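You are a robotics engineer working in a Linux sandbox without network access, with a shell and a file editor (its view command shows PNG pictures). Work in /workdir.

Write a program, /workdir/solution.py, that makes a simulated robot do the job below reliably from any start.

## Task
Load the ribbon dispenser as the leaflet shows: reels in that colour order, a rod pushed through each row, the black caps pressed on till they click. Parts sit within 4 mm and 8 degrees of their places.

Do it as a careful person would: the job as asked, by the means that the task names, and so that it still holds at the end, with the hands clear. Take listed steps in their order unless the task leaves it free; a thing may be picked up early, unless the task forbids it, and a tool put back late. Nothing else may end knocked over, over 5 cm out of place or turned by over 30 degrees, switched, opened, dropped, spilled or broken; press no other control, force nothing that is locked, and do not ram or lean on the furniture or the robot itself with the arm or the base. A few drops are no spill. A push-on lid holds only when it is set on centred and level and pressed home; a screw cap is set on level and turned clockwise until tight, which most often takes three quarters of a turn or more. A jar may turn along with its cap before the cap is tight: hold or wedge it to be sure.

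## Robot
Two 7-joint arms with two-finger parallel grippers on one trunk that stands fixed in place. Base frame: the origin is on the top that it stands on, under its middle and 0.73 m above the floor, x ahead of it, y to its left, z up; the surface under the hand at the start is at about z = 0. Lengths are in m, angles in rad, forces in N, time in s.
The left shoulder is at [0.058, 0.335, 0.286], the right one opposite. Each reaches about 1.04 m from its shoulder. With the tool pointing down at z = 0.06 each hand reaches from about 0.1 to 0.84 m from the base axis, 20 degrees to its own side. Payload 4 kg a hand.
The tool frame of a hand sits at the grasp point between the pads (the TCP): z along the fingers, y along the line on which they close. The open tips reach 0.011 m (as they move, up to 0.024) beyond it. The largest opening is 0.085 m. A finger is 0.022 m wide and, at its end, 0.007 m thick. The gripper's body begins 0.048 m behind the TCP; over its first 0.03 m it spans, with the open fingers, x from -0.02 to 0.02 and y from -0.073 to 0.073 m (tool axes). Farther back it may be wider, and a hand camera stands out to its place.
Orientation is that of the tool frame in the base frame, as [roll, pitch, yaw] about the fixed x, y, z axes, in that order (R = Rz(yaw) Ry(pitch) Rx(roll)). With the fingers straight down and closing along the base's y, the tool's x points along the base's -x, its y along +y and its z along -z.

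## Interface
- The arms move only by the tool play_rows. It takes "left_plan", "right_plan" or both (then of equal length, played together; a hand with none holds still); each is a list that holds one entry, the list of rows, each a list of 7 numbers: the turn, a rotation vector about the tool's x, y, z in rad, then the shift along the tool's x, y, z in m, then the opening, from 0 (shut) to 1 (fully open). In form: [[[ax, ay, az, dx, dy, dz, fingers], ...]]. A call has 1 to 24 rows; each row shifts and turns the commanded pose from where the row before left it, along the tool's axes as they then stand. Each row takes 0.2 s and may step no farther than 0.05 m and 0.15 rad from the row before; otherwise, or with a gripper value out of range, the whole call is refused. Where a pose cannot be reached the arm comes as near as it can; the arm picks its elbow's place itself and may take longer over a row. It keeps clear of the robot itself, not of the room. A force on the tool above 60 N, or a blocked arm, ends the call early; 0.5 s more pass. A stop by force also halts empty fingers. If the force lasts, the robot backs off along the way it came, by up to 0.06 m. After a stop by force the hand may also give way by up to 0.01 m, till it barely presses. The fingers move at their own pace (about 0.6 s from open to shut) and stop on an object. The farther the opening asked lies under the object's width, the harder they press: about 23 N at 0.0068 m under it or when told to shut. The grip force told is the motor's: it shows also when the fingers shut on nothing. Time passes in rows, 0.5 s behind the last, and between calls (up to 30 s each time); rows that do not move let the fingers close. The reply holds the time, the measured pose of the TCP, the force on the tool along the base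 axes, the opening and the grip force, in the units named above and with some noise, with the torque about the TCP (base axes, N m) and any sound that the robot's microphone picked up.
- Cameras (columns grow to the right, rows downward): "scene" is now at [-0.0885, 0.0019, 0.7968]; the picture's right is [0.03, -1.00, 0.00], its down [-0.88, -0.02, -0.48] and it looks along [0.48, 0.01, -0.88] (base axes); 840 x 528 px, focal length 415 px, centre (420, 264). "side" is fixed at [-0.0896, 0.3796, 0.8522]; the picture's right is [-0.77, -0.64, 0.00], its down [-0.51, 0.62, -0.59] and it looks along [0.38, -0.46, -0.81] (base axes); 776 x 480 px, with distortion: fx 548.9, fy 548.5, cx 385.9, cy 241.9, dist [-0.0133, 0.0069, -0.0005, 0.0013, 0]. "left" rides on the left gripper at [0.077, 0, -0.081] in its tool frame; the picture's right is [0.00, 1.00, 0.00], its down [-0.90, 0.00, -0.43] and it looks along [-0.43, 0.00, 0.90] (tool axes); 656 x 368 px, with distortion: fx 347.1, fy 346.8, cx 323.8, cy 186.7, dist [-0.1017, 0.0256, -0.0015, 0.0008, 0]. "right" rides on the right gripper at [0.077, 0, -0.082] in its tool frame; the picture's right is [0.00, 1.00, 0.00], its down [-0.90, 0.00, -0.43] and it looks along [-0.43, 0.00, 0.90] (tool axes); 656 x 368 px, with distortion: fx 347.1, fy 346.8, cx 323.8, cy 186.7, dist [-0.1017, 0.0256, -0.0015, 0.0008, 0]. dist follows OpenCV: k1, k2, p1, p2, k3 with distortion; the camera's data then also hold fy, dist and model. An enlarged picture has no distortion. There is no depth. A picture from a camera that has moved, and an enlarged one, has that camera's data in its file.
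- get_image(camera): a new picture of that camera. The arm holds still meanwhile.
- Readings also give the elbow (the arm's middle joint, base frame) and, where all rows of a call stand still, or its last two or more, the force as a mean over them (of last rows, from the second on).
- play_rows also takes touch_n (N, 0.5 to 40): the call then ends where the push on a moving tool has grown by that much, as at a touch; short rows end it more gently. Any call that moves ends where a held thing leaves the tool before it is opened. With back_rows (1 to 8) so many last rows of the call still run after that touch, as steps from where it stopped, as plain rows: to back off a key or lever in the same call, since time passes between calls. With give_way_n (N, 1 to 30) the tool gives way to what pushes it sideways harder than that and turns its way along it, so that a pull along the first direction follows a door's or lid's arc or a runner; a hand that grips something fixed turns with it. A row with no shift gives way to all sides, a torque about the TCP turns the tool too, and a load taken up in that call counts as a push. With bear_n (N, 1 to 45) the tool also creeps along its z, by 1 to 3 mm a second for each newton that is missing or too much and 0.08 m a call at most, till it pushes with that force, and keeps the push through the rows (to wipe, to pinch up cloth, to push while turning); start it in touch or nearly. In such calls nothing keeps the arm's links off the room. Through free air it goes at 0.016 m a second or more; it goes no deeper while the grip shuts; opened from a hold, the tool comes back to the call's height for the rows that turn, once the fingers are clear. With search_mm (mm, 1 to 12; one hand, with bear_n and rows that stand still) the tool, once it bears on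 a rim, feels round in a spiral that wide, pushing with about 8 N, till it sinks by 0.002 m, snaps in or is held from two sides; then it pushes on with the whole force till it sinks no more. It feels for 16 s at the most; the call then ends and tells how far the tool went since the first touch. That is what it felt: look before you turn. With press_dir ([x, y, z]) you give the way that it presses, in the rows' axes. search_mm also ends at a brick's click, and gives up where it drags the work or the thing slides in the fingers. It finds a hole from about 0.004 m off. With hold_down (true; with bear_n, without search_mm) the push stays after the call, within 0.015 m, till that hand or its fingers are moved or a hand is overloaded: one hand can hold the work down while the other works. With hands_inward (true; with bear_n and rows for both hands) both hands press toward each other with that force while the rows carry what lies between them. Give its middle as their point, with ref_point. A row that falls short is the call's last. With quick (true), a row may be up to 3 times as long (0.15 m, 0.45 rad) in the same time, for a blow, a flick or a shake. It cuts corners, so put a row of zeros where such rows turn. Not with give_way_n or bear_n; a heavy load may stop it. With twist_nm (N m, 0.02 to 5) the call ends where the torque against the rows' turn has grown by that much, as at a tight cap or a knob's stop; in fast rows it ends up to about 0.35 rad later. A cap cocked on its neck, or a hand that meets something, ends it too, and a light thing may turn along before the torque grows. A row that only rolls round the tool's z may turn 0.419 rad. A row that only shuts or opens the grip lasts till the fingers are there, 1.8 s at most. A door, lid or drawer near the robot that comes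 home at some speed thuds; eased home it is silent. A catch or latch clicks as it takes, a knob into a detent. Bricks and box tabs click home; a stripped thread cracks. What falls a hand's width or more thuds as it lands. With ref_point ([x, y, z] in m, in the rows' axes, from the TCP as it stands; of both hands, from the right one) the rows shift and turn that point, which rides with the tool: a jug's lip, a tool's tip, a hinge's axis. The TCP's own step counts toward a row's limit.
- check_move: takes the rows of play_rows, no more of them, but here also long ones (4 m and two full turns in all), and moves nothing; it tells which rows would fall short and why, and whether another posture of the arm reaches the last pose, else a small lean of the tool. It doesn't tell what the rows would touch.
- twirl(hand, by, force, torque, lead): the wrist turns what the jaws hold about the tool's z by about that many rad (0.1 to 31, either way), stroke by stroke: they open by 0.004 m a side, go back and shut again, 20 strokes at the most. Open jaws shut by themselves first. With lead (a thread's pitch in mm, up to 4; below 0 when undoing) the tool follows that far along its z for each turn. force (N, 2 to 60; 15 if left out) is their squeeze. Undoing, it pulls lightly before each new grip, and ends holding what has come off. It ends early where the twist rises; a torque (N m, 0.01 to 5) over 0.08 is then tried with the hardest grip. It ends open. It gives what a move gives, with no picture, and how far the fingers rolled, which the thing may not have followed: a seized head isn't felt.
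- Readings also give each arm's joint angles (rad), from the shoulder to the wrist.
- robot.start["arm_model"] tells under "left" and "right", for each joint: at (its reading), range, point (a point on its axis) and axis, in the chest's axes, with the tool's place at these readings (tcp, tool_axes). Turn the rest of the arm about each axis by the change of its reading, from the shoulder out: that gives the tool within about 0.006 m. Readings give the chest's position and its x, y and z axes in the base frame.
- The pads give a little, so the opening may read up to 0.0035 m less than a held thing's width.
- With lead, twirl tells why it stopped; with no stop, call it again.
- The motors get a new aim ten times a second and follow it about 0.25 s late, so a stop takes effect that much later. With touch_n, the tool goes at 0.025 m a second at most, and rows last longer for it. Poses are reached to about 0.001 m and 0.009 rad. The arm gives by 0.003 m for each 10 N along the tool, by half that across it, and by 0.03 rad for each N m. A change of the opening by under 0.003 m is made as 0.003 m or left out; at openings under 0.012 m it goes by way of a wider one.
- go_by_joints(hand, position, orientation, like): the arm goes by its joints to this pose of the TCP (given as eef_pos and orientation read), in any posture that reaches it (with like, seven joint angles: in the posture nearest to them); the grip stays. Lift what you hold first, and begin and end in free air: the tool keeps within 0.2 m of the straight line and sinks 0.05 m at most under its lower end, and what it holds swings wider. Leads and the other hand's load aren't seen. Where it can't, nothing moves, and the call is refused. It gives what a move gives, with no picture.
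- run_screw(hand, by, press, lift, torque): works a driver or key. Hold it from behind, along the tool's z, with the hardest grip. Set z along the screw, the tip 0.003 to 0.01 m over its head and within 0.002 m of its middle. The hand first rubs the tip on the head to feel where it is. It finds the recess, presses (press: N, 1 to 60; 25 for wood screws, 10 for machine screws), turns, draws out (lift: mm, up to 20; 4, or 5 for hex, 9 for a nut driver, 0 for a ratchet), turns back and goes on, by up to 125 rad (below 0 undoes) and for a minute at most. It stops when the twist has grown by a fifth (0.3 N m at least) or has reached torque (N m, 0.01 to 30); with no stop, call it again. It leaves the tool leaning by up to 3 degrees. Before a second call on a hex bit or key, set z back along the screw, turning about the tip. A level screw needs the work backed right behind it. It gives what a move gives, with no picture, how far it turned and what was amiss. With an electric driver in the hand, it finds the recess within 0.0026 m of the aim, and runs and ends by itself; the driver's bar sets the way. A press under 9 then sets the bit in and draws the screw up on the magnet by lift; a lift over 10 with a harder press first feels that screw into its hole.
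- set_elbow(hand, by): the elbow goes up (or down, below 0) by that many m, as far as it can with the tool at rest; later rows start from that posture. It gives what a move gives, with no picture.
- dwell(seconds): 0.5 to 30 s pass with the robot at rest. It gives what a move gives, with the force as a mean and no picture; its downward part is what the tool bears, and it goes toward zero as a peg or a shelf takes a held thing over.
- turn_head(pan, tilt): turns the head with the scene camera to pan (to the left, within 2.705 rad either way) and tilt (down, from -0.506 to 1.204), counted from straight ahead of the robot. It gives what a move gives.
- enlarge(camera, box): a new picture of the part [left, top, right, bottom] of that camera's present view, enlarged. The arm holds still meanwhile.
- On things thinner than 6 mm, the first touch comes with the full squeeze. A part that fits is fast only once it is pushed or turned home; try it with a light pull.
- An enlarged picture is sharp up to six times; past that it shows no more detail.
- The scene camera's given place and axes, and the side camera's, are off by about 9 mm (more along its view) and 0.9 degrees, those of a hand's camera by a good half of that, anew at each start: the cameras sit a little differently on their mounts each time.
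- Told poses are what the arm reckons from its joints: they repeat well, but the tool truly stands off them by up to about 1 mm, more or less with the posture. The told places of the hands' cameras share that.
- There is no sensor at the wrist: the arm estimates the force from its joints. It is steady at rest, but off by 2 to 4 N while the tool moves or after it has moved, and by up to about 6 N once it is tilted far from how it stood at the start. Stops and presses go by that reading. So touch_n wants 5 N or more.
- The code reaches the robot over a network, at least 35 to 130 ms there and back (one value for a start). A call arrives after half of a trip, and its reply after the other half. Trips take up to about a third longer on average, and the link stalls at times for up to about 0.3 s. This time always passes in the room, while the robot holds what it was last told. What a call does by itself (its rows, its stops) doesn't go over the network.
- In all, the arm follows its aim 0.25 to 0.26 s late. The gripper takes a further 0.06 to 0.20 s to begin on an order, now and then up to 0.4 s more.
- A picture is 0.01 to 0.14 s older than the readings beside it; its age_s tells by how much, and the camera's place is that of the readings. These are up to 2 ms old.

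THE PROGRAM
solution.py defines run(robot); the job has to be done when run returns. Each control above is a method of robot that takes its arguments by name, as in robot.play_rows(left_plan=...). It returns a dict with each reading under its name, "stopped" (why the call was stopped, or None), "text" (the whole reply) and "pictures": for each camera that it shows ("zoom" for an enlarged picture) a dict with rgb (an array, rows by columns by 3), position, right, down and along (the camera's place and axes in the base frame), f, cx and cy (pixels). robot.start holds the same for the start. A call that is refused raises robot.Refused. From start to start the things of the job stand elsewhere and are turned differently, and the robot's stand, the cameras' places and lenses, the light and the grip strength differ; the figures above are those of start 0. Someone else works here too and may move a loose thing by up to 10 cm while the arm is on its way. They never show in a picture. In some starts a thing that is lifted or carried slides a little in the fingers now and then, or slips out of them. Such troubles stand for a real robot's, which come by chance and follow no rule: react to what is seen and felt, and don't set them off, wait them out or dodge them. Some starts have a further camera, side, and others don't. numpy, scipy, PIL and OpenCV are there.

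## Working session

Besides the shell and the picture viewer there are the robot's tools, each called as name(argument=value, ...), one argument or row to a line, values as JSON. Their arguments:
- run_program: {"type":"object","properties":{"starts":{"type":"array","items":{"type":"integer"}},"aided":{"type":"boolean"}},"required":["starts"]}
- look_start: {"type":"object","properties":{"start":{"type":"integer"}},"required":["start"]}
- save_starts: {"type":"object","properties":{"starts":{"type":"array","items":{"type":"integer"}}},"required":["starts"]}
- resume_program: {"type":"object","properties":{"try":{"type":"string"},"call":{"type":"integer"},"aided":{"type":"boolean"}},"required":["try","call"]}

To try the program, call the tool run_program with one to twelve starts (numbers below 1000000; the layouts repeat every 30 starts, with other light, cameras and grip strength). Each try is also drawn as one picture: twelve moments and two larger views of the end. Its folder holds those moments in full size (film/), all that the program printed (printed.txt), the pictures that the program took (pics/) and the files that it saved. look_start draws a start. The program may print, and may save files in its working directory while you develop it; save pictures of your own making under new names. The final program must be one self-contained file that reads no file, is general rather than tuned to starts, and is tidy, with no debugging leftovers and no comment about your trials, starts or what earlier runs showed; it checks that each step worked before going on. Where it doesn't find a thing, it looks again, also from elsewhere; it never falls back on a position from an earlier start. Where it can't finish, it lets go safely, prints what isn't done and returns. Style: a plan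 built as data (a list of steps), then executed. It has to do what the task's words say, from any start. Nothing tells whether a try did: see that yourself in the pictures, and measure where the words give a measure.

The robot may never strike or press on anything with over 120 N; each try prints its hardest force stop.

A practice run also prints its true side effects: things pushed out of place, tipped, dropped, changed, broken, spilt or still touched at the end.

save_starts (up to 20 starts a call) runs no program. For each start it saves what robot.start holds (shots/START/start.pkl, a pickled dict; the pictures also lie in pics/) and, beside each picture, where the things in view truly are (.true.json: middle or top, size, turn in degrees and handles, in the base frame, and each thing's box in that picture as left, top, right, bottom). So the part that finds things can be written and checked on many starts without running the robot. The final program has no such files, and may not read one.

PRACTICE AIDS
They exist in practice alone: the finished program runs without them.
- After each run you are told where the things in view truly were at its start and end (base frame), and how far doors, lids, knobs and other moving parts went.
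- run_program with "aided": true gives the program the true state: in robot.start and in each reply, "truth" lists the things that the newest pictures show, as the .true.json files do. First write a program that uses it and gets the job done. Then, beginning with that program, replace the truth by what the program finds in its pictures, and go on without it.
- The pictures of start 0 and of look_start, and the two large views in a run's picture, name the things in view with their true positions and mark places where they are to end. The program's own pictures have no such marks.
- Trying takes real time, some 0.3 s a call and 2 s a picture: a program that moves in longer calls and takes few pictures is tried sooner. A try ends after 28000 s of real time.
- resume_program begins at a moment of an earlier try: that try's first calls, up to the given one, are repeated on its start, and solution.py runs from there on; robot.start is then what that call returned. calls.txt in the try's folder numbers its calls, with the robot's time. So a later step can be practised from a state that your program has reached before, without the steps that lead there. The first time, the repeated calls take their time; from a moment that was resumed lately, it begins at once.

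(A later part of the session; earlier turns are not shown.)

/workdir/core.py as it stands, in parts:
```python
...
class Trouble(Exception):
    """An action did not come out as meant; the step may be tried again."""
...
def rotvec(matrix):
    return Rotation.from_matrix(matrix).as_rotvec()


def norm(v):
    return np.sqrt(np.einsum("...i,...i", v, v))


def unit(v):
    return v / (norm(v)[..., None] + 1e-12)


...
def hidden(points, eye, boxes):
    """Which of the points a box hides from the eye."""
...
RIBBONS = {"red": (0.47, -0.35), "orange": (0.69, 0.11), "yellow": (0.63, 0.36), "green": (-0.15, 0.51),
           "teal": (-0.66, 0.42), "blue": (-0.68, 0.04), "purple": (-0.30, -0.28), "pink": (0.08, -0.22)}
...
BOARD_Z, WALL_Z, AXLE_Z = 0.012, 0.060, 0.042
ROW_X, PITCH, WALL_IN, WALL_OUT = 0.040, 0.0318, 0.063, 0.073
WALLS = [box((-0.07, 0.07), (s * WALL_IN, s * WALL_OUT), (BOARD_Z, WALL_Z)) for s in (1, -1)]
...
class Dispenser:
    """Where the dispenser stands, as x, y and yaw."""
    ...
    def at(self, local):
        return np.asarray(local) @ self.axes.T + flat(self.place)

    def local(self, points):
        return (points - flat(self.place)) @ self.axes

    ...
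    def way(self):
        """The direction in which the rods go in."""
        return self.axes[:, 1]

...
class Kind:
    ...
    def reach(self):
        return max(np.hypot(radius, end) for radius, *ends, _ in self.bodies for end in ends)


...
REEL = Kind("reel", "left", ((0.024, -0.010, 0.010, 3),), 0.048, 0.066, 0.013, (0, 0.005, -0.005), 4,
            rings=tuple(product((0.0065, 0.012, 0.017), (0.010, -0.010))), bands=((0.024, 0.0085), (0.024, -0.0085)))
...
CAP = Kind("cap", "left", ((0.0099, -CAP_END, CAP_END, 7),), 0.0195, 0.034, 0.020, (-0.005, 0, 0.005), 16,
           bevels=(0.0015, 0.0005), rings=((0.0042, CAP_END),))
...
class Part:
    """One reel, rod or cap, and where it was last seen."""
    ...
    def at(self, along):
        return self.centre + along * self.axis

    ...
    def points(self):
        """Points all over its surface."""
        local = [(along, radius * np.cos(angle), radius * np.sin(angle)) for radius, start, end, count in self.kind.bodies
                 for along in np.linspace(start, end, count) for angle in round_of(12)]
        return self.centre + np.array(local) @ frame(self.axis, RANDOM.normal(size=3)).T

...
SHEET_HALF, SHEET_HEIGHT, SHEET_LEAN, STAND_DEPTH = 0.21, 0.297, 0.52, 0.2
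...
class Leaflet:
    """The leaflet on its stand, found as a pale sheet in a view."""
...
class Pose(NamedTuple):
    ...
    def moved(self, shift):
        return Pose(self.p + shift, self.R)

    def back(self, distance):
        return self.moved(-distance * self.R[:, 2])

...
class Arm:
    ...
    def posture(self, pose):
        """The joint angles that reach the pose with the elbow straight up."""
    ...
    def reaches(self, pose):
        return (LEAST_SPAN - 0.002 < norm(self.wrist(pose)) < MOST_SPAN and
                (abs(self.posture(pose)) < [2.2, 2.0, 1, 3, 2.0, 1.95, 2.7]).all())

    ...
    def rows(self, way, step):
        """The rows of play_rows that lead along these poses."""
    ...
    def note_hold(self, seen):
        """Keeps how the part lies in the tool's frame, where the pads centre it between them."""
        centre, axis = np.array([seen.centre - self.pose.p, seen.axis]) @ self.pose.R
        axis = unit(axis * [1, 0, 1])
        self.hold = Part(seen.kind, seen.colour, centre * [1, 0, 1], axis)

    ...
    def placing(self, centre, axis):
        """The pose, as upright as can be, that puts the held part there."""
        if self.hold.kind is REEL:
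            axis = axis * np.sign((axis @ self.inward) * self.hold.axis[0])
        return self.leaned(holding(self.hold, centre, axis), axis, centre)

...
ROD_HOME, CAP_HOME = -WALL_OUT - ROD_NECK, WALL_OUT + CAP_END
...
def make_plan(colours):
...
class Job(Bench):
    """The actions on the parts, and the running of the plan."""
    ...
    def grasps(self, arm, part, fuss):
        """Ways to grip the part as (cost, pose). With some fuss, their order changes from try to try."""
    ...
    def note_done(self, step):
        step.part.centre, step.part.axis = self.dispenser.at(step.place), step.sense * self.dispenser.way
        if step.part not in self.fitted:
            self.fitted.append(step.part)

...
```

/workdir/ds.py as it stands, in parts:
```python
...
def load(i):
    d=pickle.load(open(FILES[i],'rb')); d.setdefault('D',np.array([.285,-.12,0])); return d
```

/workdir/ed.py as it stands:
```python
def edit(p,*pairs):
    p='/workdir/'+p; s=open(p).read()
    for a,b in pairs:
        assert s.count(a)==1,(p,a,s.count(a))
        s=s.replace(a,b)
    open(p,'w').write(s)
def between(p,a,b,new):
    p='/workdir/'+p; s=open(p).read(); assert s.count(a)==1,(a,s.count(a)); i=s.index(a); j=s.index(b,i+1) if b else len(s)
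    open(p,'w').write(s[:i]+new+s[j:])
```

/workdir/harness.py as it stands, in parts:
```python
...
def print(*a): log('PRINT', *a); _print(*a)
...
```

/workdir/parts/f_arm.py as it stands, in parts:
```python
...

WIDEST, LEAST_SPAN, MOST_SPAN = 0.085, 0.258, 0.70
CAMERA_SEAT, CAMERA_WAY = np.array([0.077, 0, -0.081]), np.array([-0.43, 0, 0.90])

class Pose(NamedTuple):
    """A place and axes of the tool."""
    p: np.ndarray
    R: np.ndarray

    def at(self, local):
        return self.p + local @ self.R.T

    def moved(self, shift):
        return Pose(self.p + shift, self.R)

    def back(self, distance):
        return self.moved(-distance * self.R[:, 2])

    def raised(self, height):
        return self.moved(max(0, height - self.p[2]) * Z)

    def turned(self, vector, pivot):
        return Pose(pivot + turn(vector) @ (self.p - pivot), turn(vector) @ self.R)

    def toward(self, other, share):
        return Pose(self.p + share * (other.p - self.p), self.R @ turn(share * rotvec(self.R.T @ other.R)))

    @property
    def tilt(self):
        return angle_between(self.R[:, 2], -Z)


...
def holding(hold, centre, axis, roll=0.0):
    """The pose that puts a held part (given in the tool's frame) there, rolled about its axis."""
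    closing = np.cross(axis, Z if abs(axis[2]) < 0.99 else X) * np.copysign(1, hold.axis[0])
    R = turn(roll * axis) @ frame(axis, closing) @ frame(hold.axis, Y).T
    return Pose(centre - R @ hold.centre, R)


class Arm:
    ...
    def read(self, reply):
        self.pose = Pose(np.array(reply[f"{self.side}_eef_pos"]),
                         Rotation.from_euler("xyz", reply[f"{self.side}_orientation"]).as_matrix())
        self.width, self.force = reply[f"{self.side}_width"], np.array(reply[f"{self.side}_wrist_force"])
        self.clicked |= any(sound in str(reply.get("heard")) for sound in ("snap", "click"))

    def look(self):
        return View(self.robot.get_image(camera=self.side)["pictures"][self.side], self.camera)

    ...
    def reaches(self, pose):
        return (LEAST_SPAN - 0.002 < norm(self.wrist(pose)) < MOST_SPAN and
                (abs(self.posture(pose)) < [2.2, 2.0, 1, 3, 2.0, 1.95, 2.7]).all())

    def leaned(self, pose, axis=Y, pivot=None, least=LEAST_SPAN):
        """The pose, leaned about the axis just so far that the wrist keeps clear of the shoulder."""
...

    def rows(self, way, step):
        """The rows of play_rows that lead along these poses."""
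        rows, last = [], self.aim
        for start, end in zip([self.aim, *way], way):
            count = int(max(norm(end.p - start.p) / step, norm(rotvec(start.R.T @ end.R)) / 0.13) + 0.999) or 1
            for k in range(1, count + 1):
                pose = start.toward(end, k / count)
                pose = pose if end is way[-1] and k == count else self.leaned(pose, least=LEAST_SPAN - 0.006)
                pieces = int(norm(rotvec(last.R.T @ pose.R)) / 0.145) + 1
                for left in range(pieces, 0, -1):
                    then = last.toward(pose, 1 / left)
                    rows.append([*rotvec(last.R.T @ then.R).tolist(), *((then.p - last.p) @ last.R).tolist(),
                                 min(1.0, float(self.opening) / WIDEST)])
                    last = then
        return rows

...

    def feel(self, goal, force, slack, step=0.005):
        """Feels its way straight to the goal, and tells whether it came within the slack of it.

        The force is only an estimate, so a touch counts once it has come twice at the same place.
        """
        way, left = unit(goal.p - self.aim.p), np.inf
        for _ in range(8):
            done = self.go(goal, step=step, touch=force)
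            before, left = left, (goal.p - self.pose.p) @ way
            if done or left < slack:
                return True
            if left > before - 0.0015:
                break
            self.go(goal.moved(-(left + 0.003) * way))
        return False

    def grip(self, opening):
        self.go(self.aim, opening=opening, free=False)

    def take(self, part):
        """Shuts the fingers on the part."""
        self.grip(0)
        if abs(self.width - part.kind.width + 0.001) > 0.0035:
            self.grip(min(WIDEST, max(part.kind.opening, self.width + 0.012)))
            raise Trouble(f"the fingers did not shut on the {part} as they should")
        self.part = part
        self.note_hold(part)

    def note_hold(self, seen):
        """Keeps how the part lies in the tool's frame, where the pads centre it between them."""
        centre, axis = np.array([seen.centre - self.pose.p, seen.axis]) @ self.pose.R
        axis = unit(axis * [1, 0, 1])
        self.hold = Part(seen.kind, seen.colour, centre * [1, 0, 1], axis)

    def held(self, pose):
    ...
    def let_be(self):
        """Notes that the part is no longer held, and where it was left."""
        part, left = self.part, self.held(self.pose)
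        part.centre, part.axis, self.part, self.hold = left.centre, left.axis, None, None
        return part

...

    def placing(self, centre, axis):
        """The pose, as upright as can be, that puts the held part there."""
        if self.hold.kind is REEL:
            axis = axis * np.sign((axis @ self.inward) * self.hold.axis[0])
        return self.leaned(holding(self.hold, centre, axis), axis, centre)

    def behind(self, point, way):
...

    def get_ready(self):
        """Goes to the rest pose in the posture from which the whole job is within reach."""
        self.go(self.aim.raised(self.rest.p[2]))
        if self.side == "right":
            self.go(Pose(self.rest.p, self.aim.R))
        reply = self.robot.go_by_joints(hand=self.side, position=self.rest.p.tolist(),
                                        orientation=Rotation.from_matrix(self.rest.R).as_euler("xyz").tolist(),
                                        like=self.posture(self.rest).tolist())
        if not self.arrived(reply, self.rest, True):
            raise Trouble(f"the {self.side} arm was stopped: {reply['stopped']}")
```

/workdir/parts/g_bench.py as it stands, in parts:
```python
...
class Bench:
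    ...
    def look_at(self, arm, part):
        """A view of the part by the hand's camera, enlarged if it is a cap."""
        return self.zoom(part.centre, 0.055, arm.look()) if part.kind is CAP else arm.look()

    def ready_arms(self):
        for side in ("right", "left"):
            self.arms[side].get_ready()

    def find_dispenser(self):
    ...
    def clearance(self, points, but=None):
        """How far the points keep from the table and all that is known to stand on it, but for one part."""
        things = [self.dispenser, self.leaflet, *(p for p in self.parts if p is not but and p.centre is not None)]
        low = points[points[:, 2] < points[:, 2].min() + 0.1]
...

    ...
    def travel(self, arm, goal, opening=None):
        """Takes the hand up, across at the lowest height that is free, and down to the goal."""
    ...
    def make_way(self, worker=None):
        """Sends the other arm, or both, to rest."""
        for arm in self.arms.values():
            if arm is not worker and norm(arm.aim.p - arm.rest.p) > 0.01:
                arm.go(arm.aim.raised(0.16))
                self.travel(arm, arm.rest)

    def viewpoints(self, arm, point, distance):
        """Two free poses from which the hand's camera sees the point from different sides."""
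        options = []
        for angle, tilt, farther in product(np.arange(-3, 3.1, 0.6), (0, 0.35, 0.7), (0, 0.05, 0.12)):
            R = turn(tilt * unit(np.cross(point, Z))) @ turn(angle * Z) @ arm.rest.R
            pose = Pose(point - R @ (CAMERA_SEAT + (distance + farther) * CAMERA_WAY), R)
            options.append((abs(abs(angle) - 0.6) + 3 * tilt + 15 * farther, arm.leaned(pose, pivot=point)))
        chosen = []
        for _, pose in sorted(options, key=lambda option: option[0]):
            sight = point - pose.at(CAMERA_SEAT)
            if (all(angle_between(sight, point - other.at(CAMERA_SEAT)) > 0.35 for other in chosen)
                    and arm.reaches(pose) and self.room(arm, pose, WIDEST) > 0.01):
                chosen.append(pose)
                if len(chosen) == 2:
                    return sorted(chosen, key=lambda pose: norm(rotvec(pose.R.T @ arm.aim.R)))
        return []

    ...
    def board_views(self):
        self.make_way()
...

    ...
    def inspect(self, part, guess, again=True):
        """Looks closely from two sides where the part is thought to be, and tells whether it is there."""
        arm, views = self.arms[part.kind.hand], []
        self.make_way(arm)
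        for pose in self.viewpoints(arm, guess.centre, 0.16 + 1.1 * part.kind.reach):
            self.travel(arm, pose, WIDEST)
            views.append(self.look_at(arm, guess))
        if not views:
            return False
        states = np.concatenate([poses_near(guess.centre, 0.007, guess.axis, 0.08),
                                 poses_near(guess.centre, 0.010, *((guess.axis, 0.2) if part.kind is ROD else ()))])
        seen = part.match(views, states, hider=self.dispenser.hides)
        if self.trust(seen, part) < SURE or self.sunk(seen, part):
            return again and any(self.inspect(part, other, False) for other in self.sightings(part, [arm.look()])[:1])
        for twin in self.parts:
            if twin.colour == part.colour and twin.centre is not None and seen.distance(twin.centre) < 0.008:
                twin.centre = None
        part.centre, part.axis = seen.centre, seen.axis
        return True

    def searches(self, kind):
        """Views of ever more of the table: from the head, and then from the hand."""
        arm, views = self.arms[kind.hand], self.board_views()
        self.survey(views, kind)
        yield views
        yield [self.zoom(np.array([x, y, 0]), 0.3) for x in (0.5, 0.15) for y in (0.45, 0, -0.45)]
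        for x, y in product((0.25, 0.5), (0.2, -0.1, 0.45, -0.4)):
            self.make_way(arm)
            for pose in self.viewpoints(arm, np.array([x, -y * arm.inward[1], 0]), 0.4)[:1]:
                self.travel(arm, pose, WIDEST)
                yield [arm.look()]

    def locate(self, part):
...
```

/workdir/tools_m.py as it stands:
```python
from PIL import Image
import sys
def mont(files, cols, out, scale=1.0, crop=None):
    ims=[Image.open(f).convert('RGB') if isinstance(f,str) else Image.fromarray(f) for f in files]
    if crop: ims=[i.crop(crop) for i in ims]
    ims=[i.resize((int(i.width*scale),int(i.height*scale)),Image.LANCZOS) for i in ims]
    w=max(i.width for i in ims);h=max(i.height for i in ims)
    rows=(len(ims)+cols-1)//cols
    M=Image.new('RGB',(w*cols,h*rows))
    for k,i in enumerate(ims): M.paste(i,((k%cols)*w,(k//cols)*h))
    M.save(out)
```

```bash
cd /workdir && cat > mock.py <<'E'
from dbg import *
class R: Refused=KeyError
def job(dx,dy):
    r=R(); r.start=pickle.load(open(f'/workdir/shots/0/start.pkl','rb')); b=Job(r); b.dispenser=Dispenser([dx,dy,0])
    b.leaflet=Leaflet.__new__(Leaflet); b.leaflet.place=np.array([dx+0.19,0,0,SHEET_LEAN]); b.plan=make_plan(list(RIBBONS)); b.parts=[s.part for s in b.plan]
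    for a in b.arms.values(): a.aim=a.pose=a.rest
    return b
E
cat > t21.py <<'E'
from mock import *
for dx,dy in ((.285,-.02),(.335,.08),(.285,.08),(.285,.03),(.285,-.12)):
  b=job(dx,dy)
  for s in b.plan[:10]: b.note_done(s)
  for y in (.124,.179):
    for z,az in ((.021,0.04),(.022,0)):
      part=b.parts[10]; part.centre=b.dispenser.at([-.113,y,z]); part.axis=unit(-Y+az*Z); arm=b.arms['left']; kind=CAP; opts=[]
      for c,pose in sorted(b.grasps(arm,part,0),key=lambda o:o[0]):
        if arm.reaches(pose) and arm.reaches(pose.back(.05)):
            room=min(b.room(arm,pose.back(bk),op,part) for bk,op in((0,kind.width),(0,kind.opening),(.025,kind.opening))); opts.append((room,pose,c))
            if room>.0005: break
      room,pose,c=max(opts,key=lambda o:o[0]); arm.pose=pose; arm.part=part; arm.note_hold(part)
      out=[]
      for x in (ROW_X,-ROW_X):
        p=arm.placing(b.dispenser.at([x,CAP_HOME+.004,AXLE_Z]),-Y); out+=[arm.reaches(p),round(b.room(arm,p,kind.width)*1000,1),round(p.tilt,2)]
      print(dx,dy,y,z,len(opts),'room %.1f tilt %.2f'%(room*1000,pose.tilt),arm.hold.centre*1000,arm.hold.axis.round(2).tolist(),out); arm.part=None
E
python3 t21.py
```

```text
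0.285 -0.02 0.124 0.021 1 room 2.9 tilt 0.11 [ 5. -0. 20.] [1.0, 0.0, 0.0] [np.True_, np.float64(6.1), np.float64(0.0), np.True_, np.float64(6.1), np.float64(0.0)]
0.285 -0.02 0.124 0.022 1 room 6.1 tilt 0.00 [ 5.  0. 20.] [1.0, 0.0, 0.0] [np.True_, np.float64(6.1), np.float64(0.0), np.True_, np.float64(6.1), np.float64(0.0)]
0.285 -0.02 0.179 0.021 5 room 2.1 tilt 0.15 [ 4.9 -0.  19.2] [0.99, 0.0, -0.15] [np.True_, np.float64(4.3), np.float64(0.16), np.True_, np.float64(4.3), np.float64(0.16)]
0.285 -0.02 0.179 0.022 5 room 2.8 tilt 0.18 [ 4.9 -0.  19.2] [0.99, 0.0, -0.15] [np.True_, np.float64(4.3), np.float64(0.16), np.True_, np.float64(4.3), np.float64(0.16)]
0.335 0.08 0.124 0.021 1 room 0.8 tilt 0.20 [ 5. -0. 20.] [1.0, 0.0, 0.0] [np.True_, np.float64(6.1), np.float64(0.0), np.True_, np.float64(6.1), np.float64(0.0)]
0.335 0.08 0.124 0.022 1 room 2.4 tilt 0.20 [ 5. -0. 20.] [1.0, 0.0, 0.0] [np.True_, np.float64(6.1), np.float64(0.0), np.True_, np.float64(6.1), np.float64(0.0)]
0.335 0.08 0.179 0.021 110 room 0.7 tilt 0.43 [ 4.5  0.  17.8] [0.89, 0.0, -0.45] [np.True_, np.float64(-0.0), np.float64(0.47), np.True_, np.float64(-0.0), np.float64(0.47)]
0.335 0.08 0.179 0.022 7 room 0.8 tilt 0.25 [ 4.9  0.  19.2] [0.99, 0.0, -0.15] [np.True_, np.float64(4.3), np.float64(0.16), np.True_, np.float64(4.3), np.float64(0.16)]
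0.285 0.08 0.124 0.021 25 room 0.5 tilt 0.29 [ 4.8  0.  18.5] [0.95, 0.0, -0.31] [np.True_, np.float64(1.9), np.float64(0.31), np.True_, np.float64(1.9), np.float64(0.31)]
0.285 0.08 0.124 0.022 19 room 0.8 tilt 0.25 [-0.  0. 20.] [0.99, 0.0, -0.15] [np.True_, np.float64(-0.7), np.float64(0.16), np.True_, np.float64(-0.7), np.float64(0.16)]
0.285 0.08 0.179 0.021 469 room -0.1 tilt 0.58 [-4.1  0.  22.9] [0.81, 0.0, -0.58] [np.True_, np.float64(-6.2), np.float64(0.62), np.True_, np.float64(-6.2), np.float64(0.62)]
0.285 0.08 0.179 0.022 475 room 0.4 tilt 0.62 [ 4.1  0.  17.1] [0.81, 0.0, -0.58] [np.True_, np.float64(-3.8), np.float64(0.62), np.True_, np.float64(-3.8), np.float64(0.62)]
0.285 0.03 0.124 0.021 5 room 2.1 tilt 0.15 [ 4.9 -0.  19.2] [0.99, 0.0, -0.15] [np.True_, np.float64(4.3), np.float64(0.16), np.True_, np.float64(4.3), np.float64(0.16)]
0.285 0.03 0.124 0.022 5 room 2.4 tilt 0.20 [ 0. -0. 20.] [1.0, 0.0, 0.0] [np.True_, np.float64(2.0), np.float64(0.0), np.True_, np.float64(2.0), np.float64(0.0)]
0.285 0.03 0.179 0.021 58 room 0.7 tilt 0.29 [-0.  0. 20.] [0.95, 0.0, -0.31] [np.True_, np.float64(-3.1), np.float64(0.31), np.True_, np.float64(-3.1), np.float64(0.31)]
0.285 0.03 0.179 0.022 29 room 1.3 tilt 0.33 [ 4.8  0.  18.5] [0.95, 0.0, -0.31] [np.True_, np.float64(1.9), np.float64(0.31), np.True_, np.float64(1.9), np.float64(0.31)]
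0.285 -0.12 0.124 0.021 1 room 4.5 tilt 0.04 [ 5.  0. 20.] [1.0, 0.0, 0.0] [np.True_, np.float64(6.1), np.float64(0.0), np.True_, np.float64(6.1), np.float64(0.0)]
0.285 -0.12 0.124 0.022 1 room 6.1 tilt 0.00 [ 5.  0. 20.] [1.0, 0.0, 0.0] [np.True_, np.float64(6.1), np.float64(0.0), np.True_, np.float64(6.1), np.float64(0.0)]
0.285 -0.12 0.179 0.021 1 room 4.5 tilt 0.04 [ 5.  0. 20.] [1.0, 0.0, 0.0] [np.True_, np.float64(6.1), np.float64(0.0), np.True_, np.float64(6.1), np.float64(0.0)]
0.285 -0.12 0.179 0.022 1 room 6.1 tilt 0.00 [ 5.  0. 20.] [1.0, 0.0, 0.0] [np.True_, np.float64(6.1), np.float64(0.0), np.True_, np.float64(6.1), np.float64(0.0)]
```

```bash
cd /workdir && python3 - <<'E'
import json,glob,collections
C=collections.defaultdict(list)
for s in range(30):
    for f in glob.glob(f'shots/{s}/pics/*scene*.true.json'):
        T=json.load(open(f)); T=T if isinstance(T,list) else T.get('things',T)
        for t in T:
            if 'dispenser' in t['name']: C[tuple(t.get('centre',t.get('middle'))[:2])].append(s)
for k in sorted(C): print(k,C[k])
E
```

```text
(0.285, -0.12) [6]
(0.285, -0.07) [19, 25, 27]
(0.285, -0.02) [2, 4, 11, 12, 14, 16, 17, 22, 24, 29]
(0.335, -0.12) [10]
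(0.335, -0.07) [0, 8, 13, 15, 18, 28]
(0.335, -0.02) [9, 26]
(0.335, 0.03) [1, 5, 7, 20, 21, 23]
(0.335, 0.08) [3]
```

```bash
cd /workdir && cat > exp_tail.py <<'E'

np.set_printoptions(precision=1, suppress=True, linewidth=200)
def run(robot):
    job = Job(robot); L = job.arms['left']; L.opening=0
    print('START', robot.start['text'][:700]); print([k for k in robot.start])
    goal=L.aim.moved(-0.03*Z)
    r=robot.check_move(left_plan=[L.rows([goal],0.05)]); print('CHECK',r['text'])
    r=robot.play_rows(left_plan=[L.rows([goal],0.05)]); print('MOVE',r['text'][:300])
E
cat core.py exp_tail.py > solution.py
```

```text
(no output)
```

resume_program(
  try="020_start2",
  call=139,
)

```text
start 2: the program ran to its end; ended at 253 s after 2 calls; force stops 0; side effects: rb purple is still touched; picture: runs/027_start2/film.png
truly, at the start (base frame, m): green ribbon reel middle [0.242, 0.296, 0.036], turned 0.0 degrees; teal ribbon reel middle [0.337, 0.14, 0.036], turned 0.0 degrees; blue ribbon reel middle [0.242, 0.192, 0.036], turned 0.0 degrees; purple ribbon reel middle [0.337, 0.244, 0.036], turned 0.0 degrees; wooden rod middle [0.203, -0.238, 0.027], turned -157.0 degrees; pink ribbon reel middle [0.242, 0.244, 0.036], turned 0.0 degrees; red ribbon reel middle [0.337, 0.296, 0.036], turned 0.0 degrees; orange ribbon reel middle [0.242, 0.14, 0.036], turned 0.0 degrees; yellow ribbon reel middle [0.337, 0.192, 0.036], turned 0.0 degrees; wooden rod middle [0.161, -0.238, 0.027], turned -157.0 degrees; black end cap middle [0.172, 0.104, 0.022], turned 0.0 degrees; black end cap middle [0.172, 0.159, 0.022], turned 0.0 degrees; ribbon leaflet middle [0.558, 0.0, 0.133], turned -89.0 degrees; ribbon dispenser middle [0.285, -0.02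, 0.036], turned -90.0 degrees; ribbon work board middle [0.275, -0.02, 0.013], turned -90.0 degrees
truly, at the end (base frame, m): green ribbon reel middle [0.242, 0.296, 0.036], turned 0.0 degrees; teal ribbon reel middle [0.336, 0.14, 0.036], turned -1.0 degrees; blue ribbon reel middle [0.242, 0.192, 0.036], turned 0.0 degrees; purple ribbon reel middle [0.304, -0.229, 0.071], turned 91.0 degrees; wooden rod middle [0.203, -0.238, 0.027], turned -170.0 degrees; pink ribbon reel middle [0.325, 0.028, 0.042], turned -180.0 degrees; red ribbon reel middle [0.326, -0.004, 0.042], turned 0.0 degrees; orange ribbon reel middle [0.326, -0.035, 0.042], turned 0.0 degrees; yellow ribbon reel middle [0.326, -0.067, 0.042], turned 0.0 degrees; wooden rod middle [0.161, -0.238, 0.027], turned -170.0 degrees; black end cap middle [0.172, 0.104, 0.022], turned 0.0 degrees; black end cap middle [0.172, 0.159, 0.022], turned 0.0 degrees; ribbon dispenser middle [0.285, -0.02, 0.036], turned -90.0 degrees; ribbon work board middle [0.275, -0.02, 0.013], turned -90.0 degrees; ribbon leaflet middle [0.558, 0.0, 0.133], turned -89.0 degrees
START time: 251.9
left_eef_pos: [0.2953, -0.2297, 0.0814]
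left_orientation: [3.135, -0.775, 0.0]
left_wrist_force: [-0.8, 1.0, -1.8]
left_ft_torque: [0.09, -0.12, -0.01]
left_width: 0.0476
left_grip_force: 43.6
left_joint angles: [1.785, 0.983, 0.454, 1.447, 0.572, 0.801, -1.937]
left_elbow: [-0.009, -0.015, 0.517]
left hand out of reach, approached as far as the arm can: row 21 (row 21: the arm would meet the other arm; short by 0.01 m and 0.0 rad)
right_eef_pos: [0.3613, -0.3996, 0.3598]
right_orientation: [-3.14, -0.002, 1.569]
right_wrist_force: [2.2, -0.3, 0.4]
right_ft_torque: [-0.03, 0.35, 0.01]
right_width: 0.0851
right_grip_force: 0.1
right_joint angles: [0.08, -0.016, 0.309, 1.703, 0.003
['stopped', 'text', 'time', 'left_eef_pos', 'left_orientation', 'left_wrist_force', 'left_ft_torque', 'left_width', 'left_grip_force', 'left_joint angles', 'left_elbow', 'left hand out of reach, approached as far as the arm can', 'right_eef_pos', 'right_orientation', 'right_wrist_force', 'right_ft_torque', 'right_width', 'right_grip_force', 'right_joint angles', 'right_elbow', "left joints allow a turn about the tool's z of", 'chest position', 'chest axes', 'head pan, tilt', 'pictures', 'arm_model']
CHECK left hand would fall short: row 1 (row 1: the arm would meet the other arm; short by 0.03 m and 0.0 rad; no clear posture reaches the last pose from here; it does with the tool turned by [0.0, -0.262, 0.0] rad about the base axes)
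MOVE time: 252.8
left_eef_pos: [0.2953, -0.2296, 0.0816]
left_orientation: [3.135, -0.775, 0.0]
left_wrist_force: [-1.0, 1.0, -1.7]
left_ft_torque: [0.09, -0.13, -0.02]
left_width: 0.0476
left_grip_force: 44.6
left_joint angles: [1.785, 0.983, 0.454, 1.449, 0.571, 0.801, -1.937]
left_elbow: [-0.009, -0.0
```

```bash
cd /workdir && cat > exp_tail.py <<'E'

np.set_printoptions(precision=2, suppress=True, linewidth=200)
def run(robot):
    job = Job(robot); L = job.arms['left']
    print(robot.start['left_joint angles'], robot.start['left_elbow'], L.pose.p, L.posture(L.rest))
    for like in (L.posture(L.rest),):
        try:
            r = robot.go_by_joints(hand='left', position=L.rest.p.tolist(), orientation=Rotation.from_matrix(L.rest.R).as_euler("xyz").tolist(), like=like.tolist())
            print(r['time']-robot.start['time'], r['left_joint angles'], r['left_elbow'], r['left_eef_pos'], r['stopped'], list(r)[:3], [k for k in r if 'joint' in k])
        except robot.Refused as e: print('refused', e)
E
cat core.py exp_tail.py > solution.py; sed -n '496,503p' runs/020_start17/calls.txt
```

```text
496 836.8 s get_image
497 836.9 s enlarge
498 840.8 s play_rows
499 841.6 s play_rows
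500 845.1 s play_rows
501 845.2 s enlarge
502 845.3 s enlarge
503 857.5 s play_rows
```

resume_program(
  try="020_start17",
  call=500,
)

```text
start 17: the program ran to its end; ended at 852 s after 1 calls; force stops 0; side effects: none; picture: runs/028_start17/film.png
truly, at the start (base frame, m): green ribbon reel middle [0.242, 0.296, 0.036], turned 0.0 degrees; teal ribbon reel middle [0.337, 0.14, 0.036], turned 0.0 degrees; blue ribbon reel middle [0.242, 0.192, 0.036], turned 0.0 degrees; purple ribbon reel middle [0.337, 0.244, 0.036], turned 0.0 degrees; wooden rod middle [0.203, -0.238, 0.027], turned -157.0 degrees; pink ribbon reel middle [0.242, 0.244, 0.036], turned 0.0 degrees; red ribbon reel middle [0.337, 0.296, 0.036], turned 0.0 degrees; orange ribbon reel middle [0.242, 0.14, 0.036], turned 0.0 degrees; yellow ribbon reel middle [0.337, 0.192, 0.036], turned 0.0 degrees; wooden rod middle [0.161, -0.238, 0.027], turned -157.0 degrees; black end cap middle [0.172, 0.104, 0.022], turned 0.0 degrees; black end cap middle [0.172, 0.159, 0.022], turned 0.0 degrees; ribbon leaflet middle [0.553, 0.059, 0.133], turned -90.0 degrees; ribbon dispenser middle [0.285, -0.02, 0.036], turned -90.0 degrees; ribbon work board middle [0.275, -0.02, 0.013], turned -90.0 degrees
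truly, at the end (base frame, m): green ribbon reel middle [0.245, 0.028, 0.042], turned 180.0 degrees; teal ribbon reel middle [0.245, -0.004, 0.042], turned 0.0 degrees; blue ribbon reel middle [0.245, -0.036, 0.042], turned 0.0 degrees; purple ribbon reel middle [0.245, -0.067, 0.042], turned 0.0 degrees; wooden rod middle [0.324, -0.025, 0.041], turned -180.0 degrees; pink ribbon reel middle [0.325, 0.028, 0.042], turned -180.0 degrees; red ribbon reel middle [0.325, -0.004, 0.042], turned 0.0 degrees; orange ribbon reel middle [0.325, -0.035, 0.042], turned 0.0 degrees; yellow ribbon reel middle [0.325, -0.067, 0.042], turned 0.0 degrees; wooden rod middle [0.244, -0.026, 0.041], turned -180.0 degrees; black end cap middle [0.324, 0.064, 0.041], turned 180.0 degrees; black end cap middle [0.244, 0.063, 0.041], turned -177.0 degrees
[2.028, -0.988, 0.857, 1.719, 0.791, 2.049, 0.541] [0.2211, 0.6398, 0.5208] [0.36 0.4  0.36] [-0.23 -0.01  0.    1.7   0.    1.45  1.8 ]
6.5 [-0.119, -0.016, 0.11, 1.703, 0.005, 1.45, 1.799] [0.054, 0.3348, 0.7071] [0.3599, 0.3997, 0.3601] None ['stopped', 'text', 'time'] ['left_joint angles', 'right_joint angles']
```

```bash
cd /workdir && python3 - <<'E'
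from ed import *
# ---- arm
edit('parts/f_arm.py',
('''        self.width, self.force = reply[f"{self.side}_width"], np.array(reply[f"{self.side}_wrist_force"])
''','''        self.width, self.force = reply[f"{self.side}_width"], np.array(reply[f"{self.side}_wrist_force"])
        self.joints = np.array(reply[f"{self.side}_joint angles"])
'''),
('''        return (LEAST_SPAN - 0.002 < norm(self.wrist(pose)) < MOST_SPAN and
                (abs(self.posture(pose)) < [2.2, 2.0, 1, 3, 2.0, 1.95, 2.7]).all())
''','''        """Whether the pose is within the joints' ranges, and clear of the other arm at its rest."""
        wrist = self.wrist(pose)
        return (LEAST_SPAN - 0.002 < norm(wrist) < MOST_SPAN and wrist @ (self.inward - 0.2 * X) < MOST_ACROSS and
                (abs(self.posture(pose)) < [2.2, 2.0, 1, 3, 2.0, 1.95, 2.7]).all())

    @property
    def strayed(self):
        """Whether the arm has wandered far from the posture with the elbow up."""
        return abs(self.joints - self.posture(self.pose)).max() > 1.1
'''),
('WIDEST, LEAST_SPAN, MOST_SPAN = 0.085, 0.258, 0.70\n','WIDEST = 0.085\nLEAST_SPAN, MOST_SPAN, MOST_ACROSS = 0.258, 0.70, 0.5  # from a shoulder to its wrist\n'),
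('''        self.grip(0)
        if abs(self.width - part.kind.width + 0.001) > 0.0035:
''','''        with suppress(Trouble):
            self.grip(0)
        if abs(self.width - part.kind.width + 0.001) > 0.0035 or norm(self.pose.p - self.aim.p) > 0.006:
'''),
('''        self.note_hold(part)

    def note_hold(self, seen):
        """Keeps how the part lies in the tool's frame, where the pads centre it between them."""
        centre, axis = np.array([seen.centre - self.pose.p, seen.axis]) @ self.pose.R
        axis = unit(axis * [1, 0, 1])
        self.hold = Part(seen.kind, seen.colour, centre * [1, 0, 1], axis)
''','''        self.note_hold(part)

    def note_hold(self, seen):
        """Keeps how the part lies in the tool's frame, where the pads centre it between them."""
        centre, axis = np.array([seen.centre - self.pose.p, seen.axis]) @ self.pose.R * [1, 0, 1]
        self.hold = Part(seen.kind, seen.colour, centre, unit(axis))
'''),
('''    def placing(self, centre, axis):
        """The pose, as upright as can be, that puts the held part there."""
        if self.hold.kind is REEL:
            axis = axis * np.sign((axis @ self.inward) * self.hold.axis[0])
        return self.leaned(holding(self.hold, centre, axis), axis, centre)
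''','''    def placing(self, hold, centre, axis):
        """The pose, as upright as can be, that puts a part there with that hold."""
        if hold.kind is REEL:
            axis = axis * np.copysign(1, (axis @ self.inward) * hold.axis[0])
        return self.leaned(holding(hold, centre, axis), axis, centre)
'''))
between('parts/f_arm.py','    def rows(self, way, step):','    def feel(self, goal','''    def path(self, way, step):
        """Poses along the way, each within one row of the last, leaned where they pass the shoulder."""
        poses = [self.aim]
        for start, end in zip([self.aim, *way], way):
            count = int(max(norm(end.p - start.p) / step, start.turn_to(end) / 0.125) + 0.999) or 1
            for k in range(1, count + 1):
                last, pose = poses[-1], start.toward(end, k / count)
                pose = pose if end is way[-1] and k == count else self.leaned(pose, least=LEAST_SPAN - 0.006)
                pieces = int(last.turn_to(pose) / 0.135) + 1
                poses += [last.toward(pose, (piece + 1) / pieces) for piece in range(pieces)]
        return poses[1:]

    def plan(self, poses):
        """The rows of play_rows that lead through these poses, as its argument."""
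        rows = [[*rotvec(last.R.T @ pose.R), *(pose.p - last.p) @ last.R, min(1, self.opening / WIDEST)]
                for last, pose in zip([self.aim, *poses], poses)]
        return {f"{self.side}_plan": [np.array(rows).tolist()]}

    def arrived(self, reply, goal, free):
        """Takes in the reply to a move, and tells whether it ran to its end. Raises if it went wrong."""
        self.read(reply)
        short = norm(self.pose.p - goal.p) > (0.006 if free else 0.015) or self.pose.turn_to(goal) > 0.15
        if reply["stopped"] or "out of reach" in reply["text"] or short and norm(self.force) < 12:
            self.aim = self.pose
        else:
            self.aim = goal.toward(self.pose, 0.4 if free and not short else 0)
        if self.part and self.width < self.part.kind.width - 0.004:
            raise Trouble(f"the {self.let_be()} slipped out of the fingers")
        if short and not reply["stopped"]:
            raise Trouble(f"the {self.side} arm fell short of its aim")
        return not reply["stopped"]

    def go(self, *way, step=0.04, opening=None, touch=None, free=True):
        """Moves along the poses. With a touch force it tells whether it got there; else a stop raises."""
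        self.opening = self.opening if opening is None else opening
        path, options = self.path(way, step), {"touch_n": touch} if touch else {}
        for poses in (path[first:first + 24] for first in range(0, len(path), 24)):
            reply = self.robot.play_rows(**self.plan(poses), **options)
            if not self.arrived(reply, poses[-1], free and not touch):
                if touch:
                    return False
                raise Trouble(f"the {self.side} arm was stopped: {reply['stopped']}")
        return True

''')
between('parts/f_arm.py','    def get_ready(self):',None,'''    def straighten(self):
        """Goes by its joints to the rest pose, in the posture from which the whole job is within reach."""
        reply = self.robot.go_by_joints(hand=self.side, position=self.rest.p.tolist(),
                                        orientation=Rotation.from_matrix(self.rest.R).as_euler("xyz").tolist(),
                                        like=self.posture(self.rest).tolist())
        if not self.arrived(reply, self.rest, True):
            raise Trouble(f"the {self.side} arm was stopped: {reply['stopped']}")


''')
edit('parts/f_arm.py',('''    @property
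    def tilt(self):''','''    def turn_to(self, other):
        return norm(rotvec(self.R.T @ other.R))

    @property
    def tilt(self):'''))
# ---- bench
edit('parts/g_bench.py',
('''        for side in ("right", "left"):
            self.arms[side].get_ready()
''','''        """Lifts the hands and sends them to rest, the right one first, which leaves the left one room."""
        left, right = self.arms.values()
        right.go(right.aim.raised(right.rest.p[2]), Pose(right.rest.p, right.aim.R))
        right.straighten()
        left.go(left.aim.raised(left.rest.p[2]))
        left.straighten()
'''),
('''        """Sends the other arm, or both, to rest."""
        for arm in self.arms.values():
            if arm is not worker and norm(arm.aim.p - arm.rest.p) > 0.01:
                arm.go(arm.aim.raised(0.16))
                self.travel(arm, arm.rest)

    def viewpoints(self, arm, point, distance):
        """Two free poses from which the hand's camera sees the point from different sides."""
        options = []
''','''        """Sends the other arm, or both, to rest. An empty arm whose posture has strayed is set right there."""
        for arm in self.arms.values():
            strayed = arm.strayed and not arm.part
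            if (arm is not worker or strayed) and norm(arm.aim.p - arm.rest.p) > 0.01:
                arm.go(arm.aim.raised(0.16))
                with suppress(Trouble):
                    self.travel(arm, arm.rest)
            if arm is not worker and norm(arm.aim.p - arm.rest.p) > 0.01 or arm.strayed and not arm.part:
                arm.straighten()

    def hand_for(self, kind, point):
        """The hand that fits such parts, unless the point lies too far over on the other's side."""
        own, other = sorted(self.arms.values(), key=lambda arm: arm.side != kind.hand)
        return own if point @ own.inward < 0.2 else other

    def viewpoints(self, arm, points, distance):
        """Two free poses from which the hand's camera sees the points from different sides, past the walls."""
        point, options = points.mean(0), []
'''),
('''            options.append((abs(abs(angle) - 0.6) + 3 * tilt + 15 * farther, arm.leaned(pose, pivot=point)))
''','''            pose = arm.leaned(pose, pivot=point)
            unseen = hidden(self.dispenser.local(points), self.dispenser.local(pose.at(CAMERA_SEAT)), np.array(WALLS))
            options.append((abs(abs(angle) - 0.6) + 3 * tilt + 15 * farther + 8 * unseen.mean(), pose))
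'''),
('key=lambda pose: norm(rotvec(pose.R.T @ arm.aim.R)))','key=arm.aim.turn_to)'),
('''        arm, views = self.arms[part.kind.hand], []
        self.make_way(arm)
        for pose in self.viewpoints(arm, guess.centre, 0.16 + 1.1 * part.kind.reach):
            self.travel(arm, pose, WIDEST)
            views.append(self.look_at(arm, guess))
''','''        arm, views = self.hand_for(part.kind, guess.centre), []
        self.make_way(arm)
        for pose in self.viewpoints(arm, guess.points(), 0.16 + 1.1 * part.kind.reach):
            with suppress(Trouble):
                self.travel(arm, pose, WIDEST)
                views.append(self.look_at(arm, guess))
'''),
('''        part.centre, part.axis = seen.centre, seen.axis
        return True
''','''        sunk = np.clip(-self.clearance(seen.points(), part), 0, 0.0015)
        part.centre, part.axis = seen.centre + sunk * Z, seen.axis
        return True
'''),
('''        arm, views = self.arms[kind.hand], self.board_views()
''','''        views = self.board_views()
'''),
('''        for x, y in product((0.25, 0.5), (0.2, -0.1, 0.45, -0.4)):
            self.make_way(arm)
            for pose in self.viewpoints(arm, np.array([x, -y * arm.inward[1], 0]), 0.4)[:1]:
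                self.travel(arm, pose, WIDEST)
                yield [arm.look()]
''','''        for y, x in product((0.15, -0.15, 0.45, -0.45), (0.25, 0.5)):
            spot = x * X - y * self.arms[kind.hand].inward
            arm = self.hand_for(kind, spot)
            self.make_way(arm)
            for pose in self.viewpoints(arm, spot[None], 0.4)[:1]:
                with suppress(Trouble):
                    self.travel(arm, pose, WIDEST)
                yield [arm.look()]
'''))
E
grep -n "norm(rotvec" parts/*.py
```

```text
parts/f_arm.py:32:        return norm(rotvec(self.R.T @ other.R))
parts/h_job.py:139:                effort = 0.3 * norm(rotvec(pose.R.T @ arm.aim.R)) + norm(pose.p - arm.aim.p)
```

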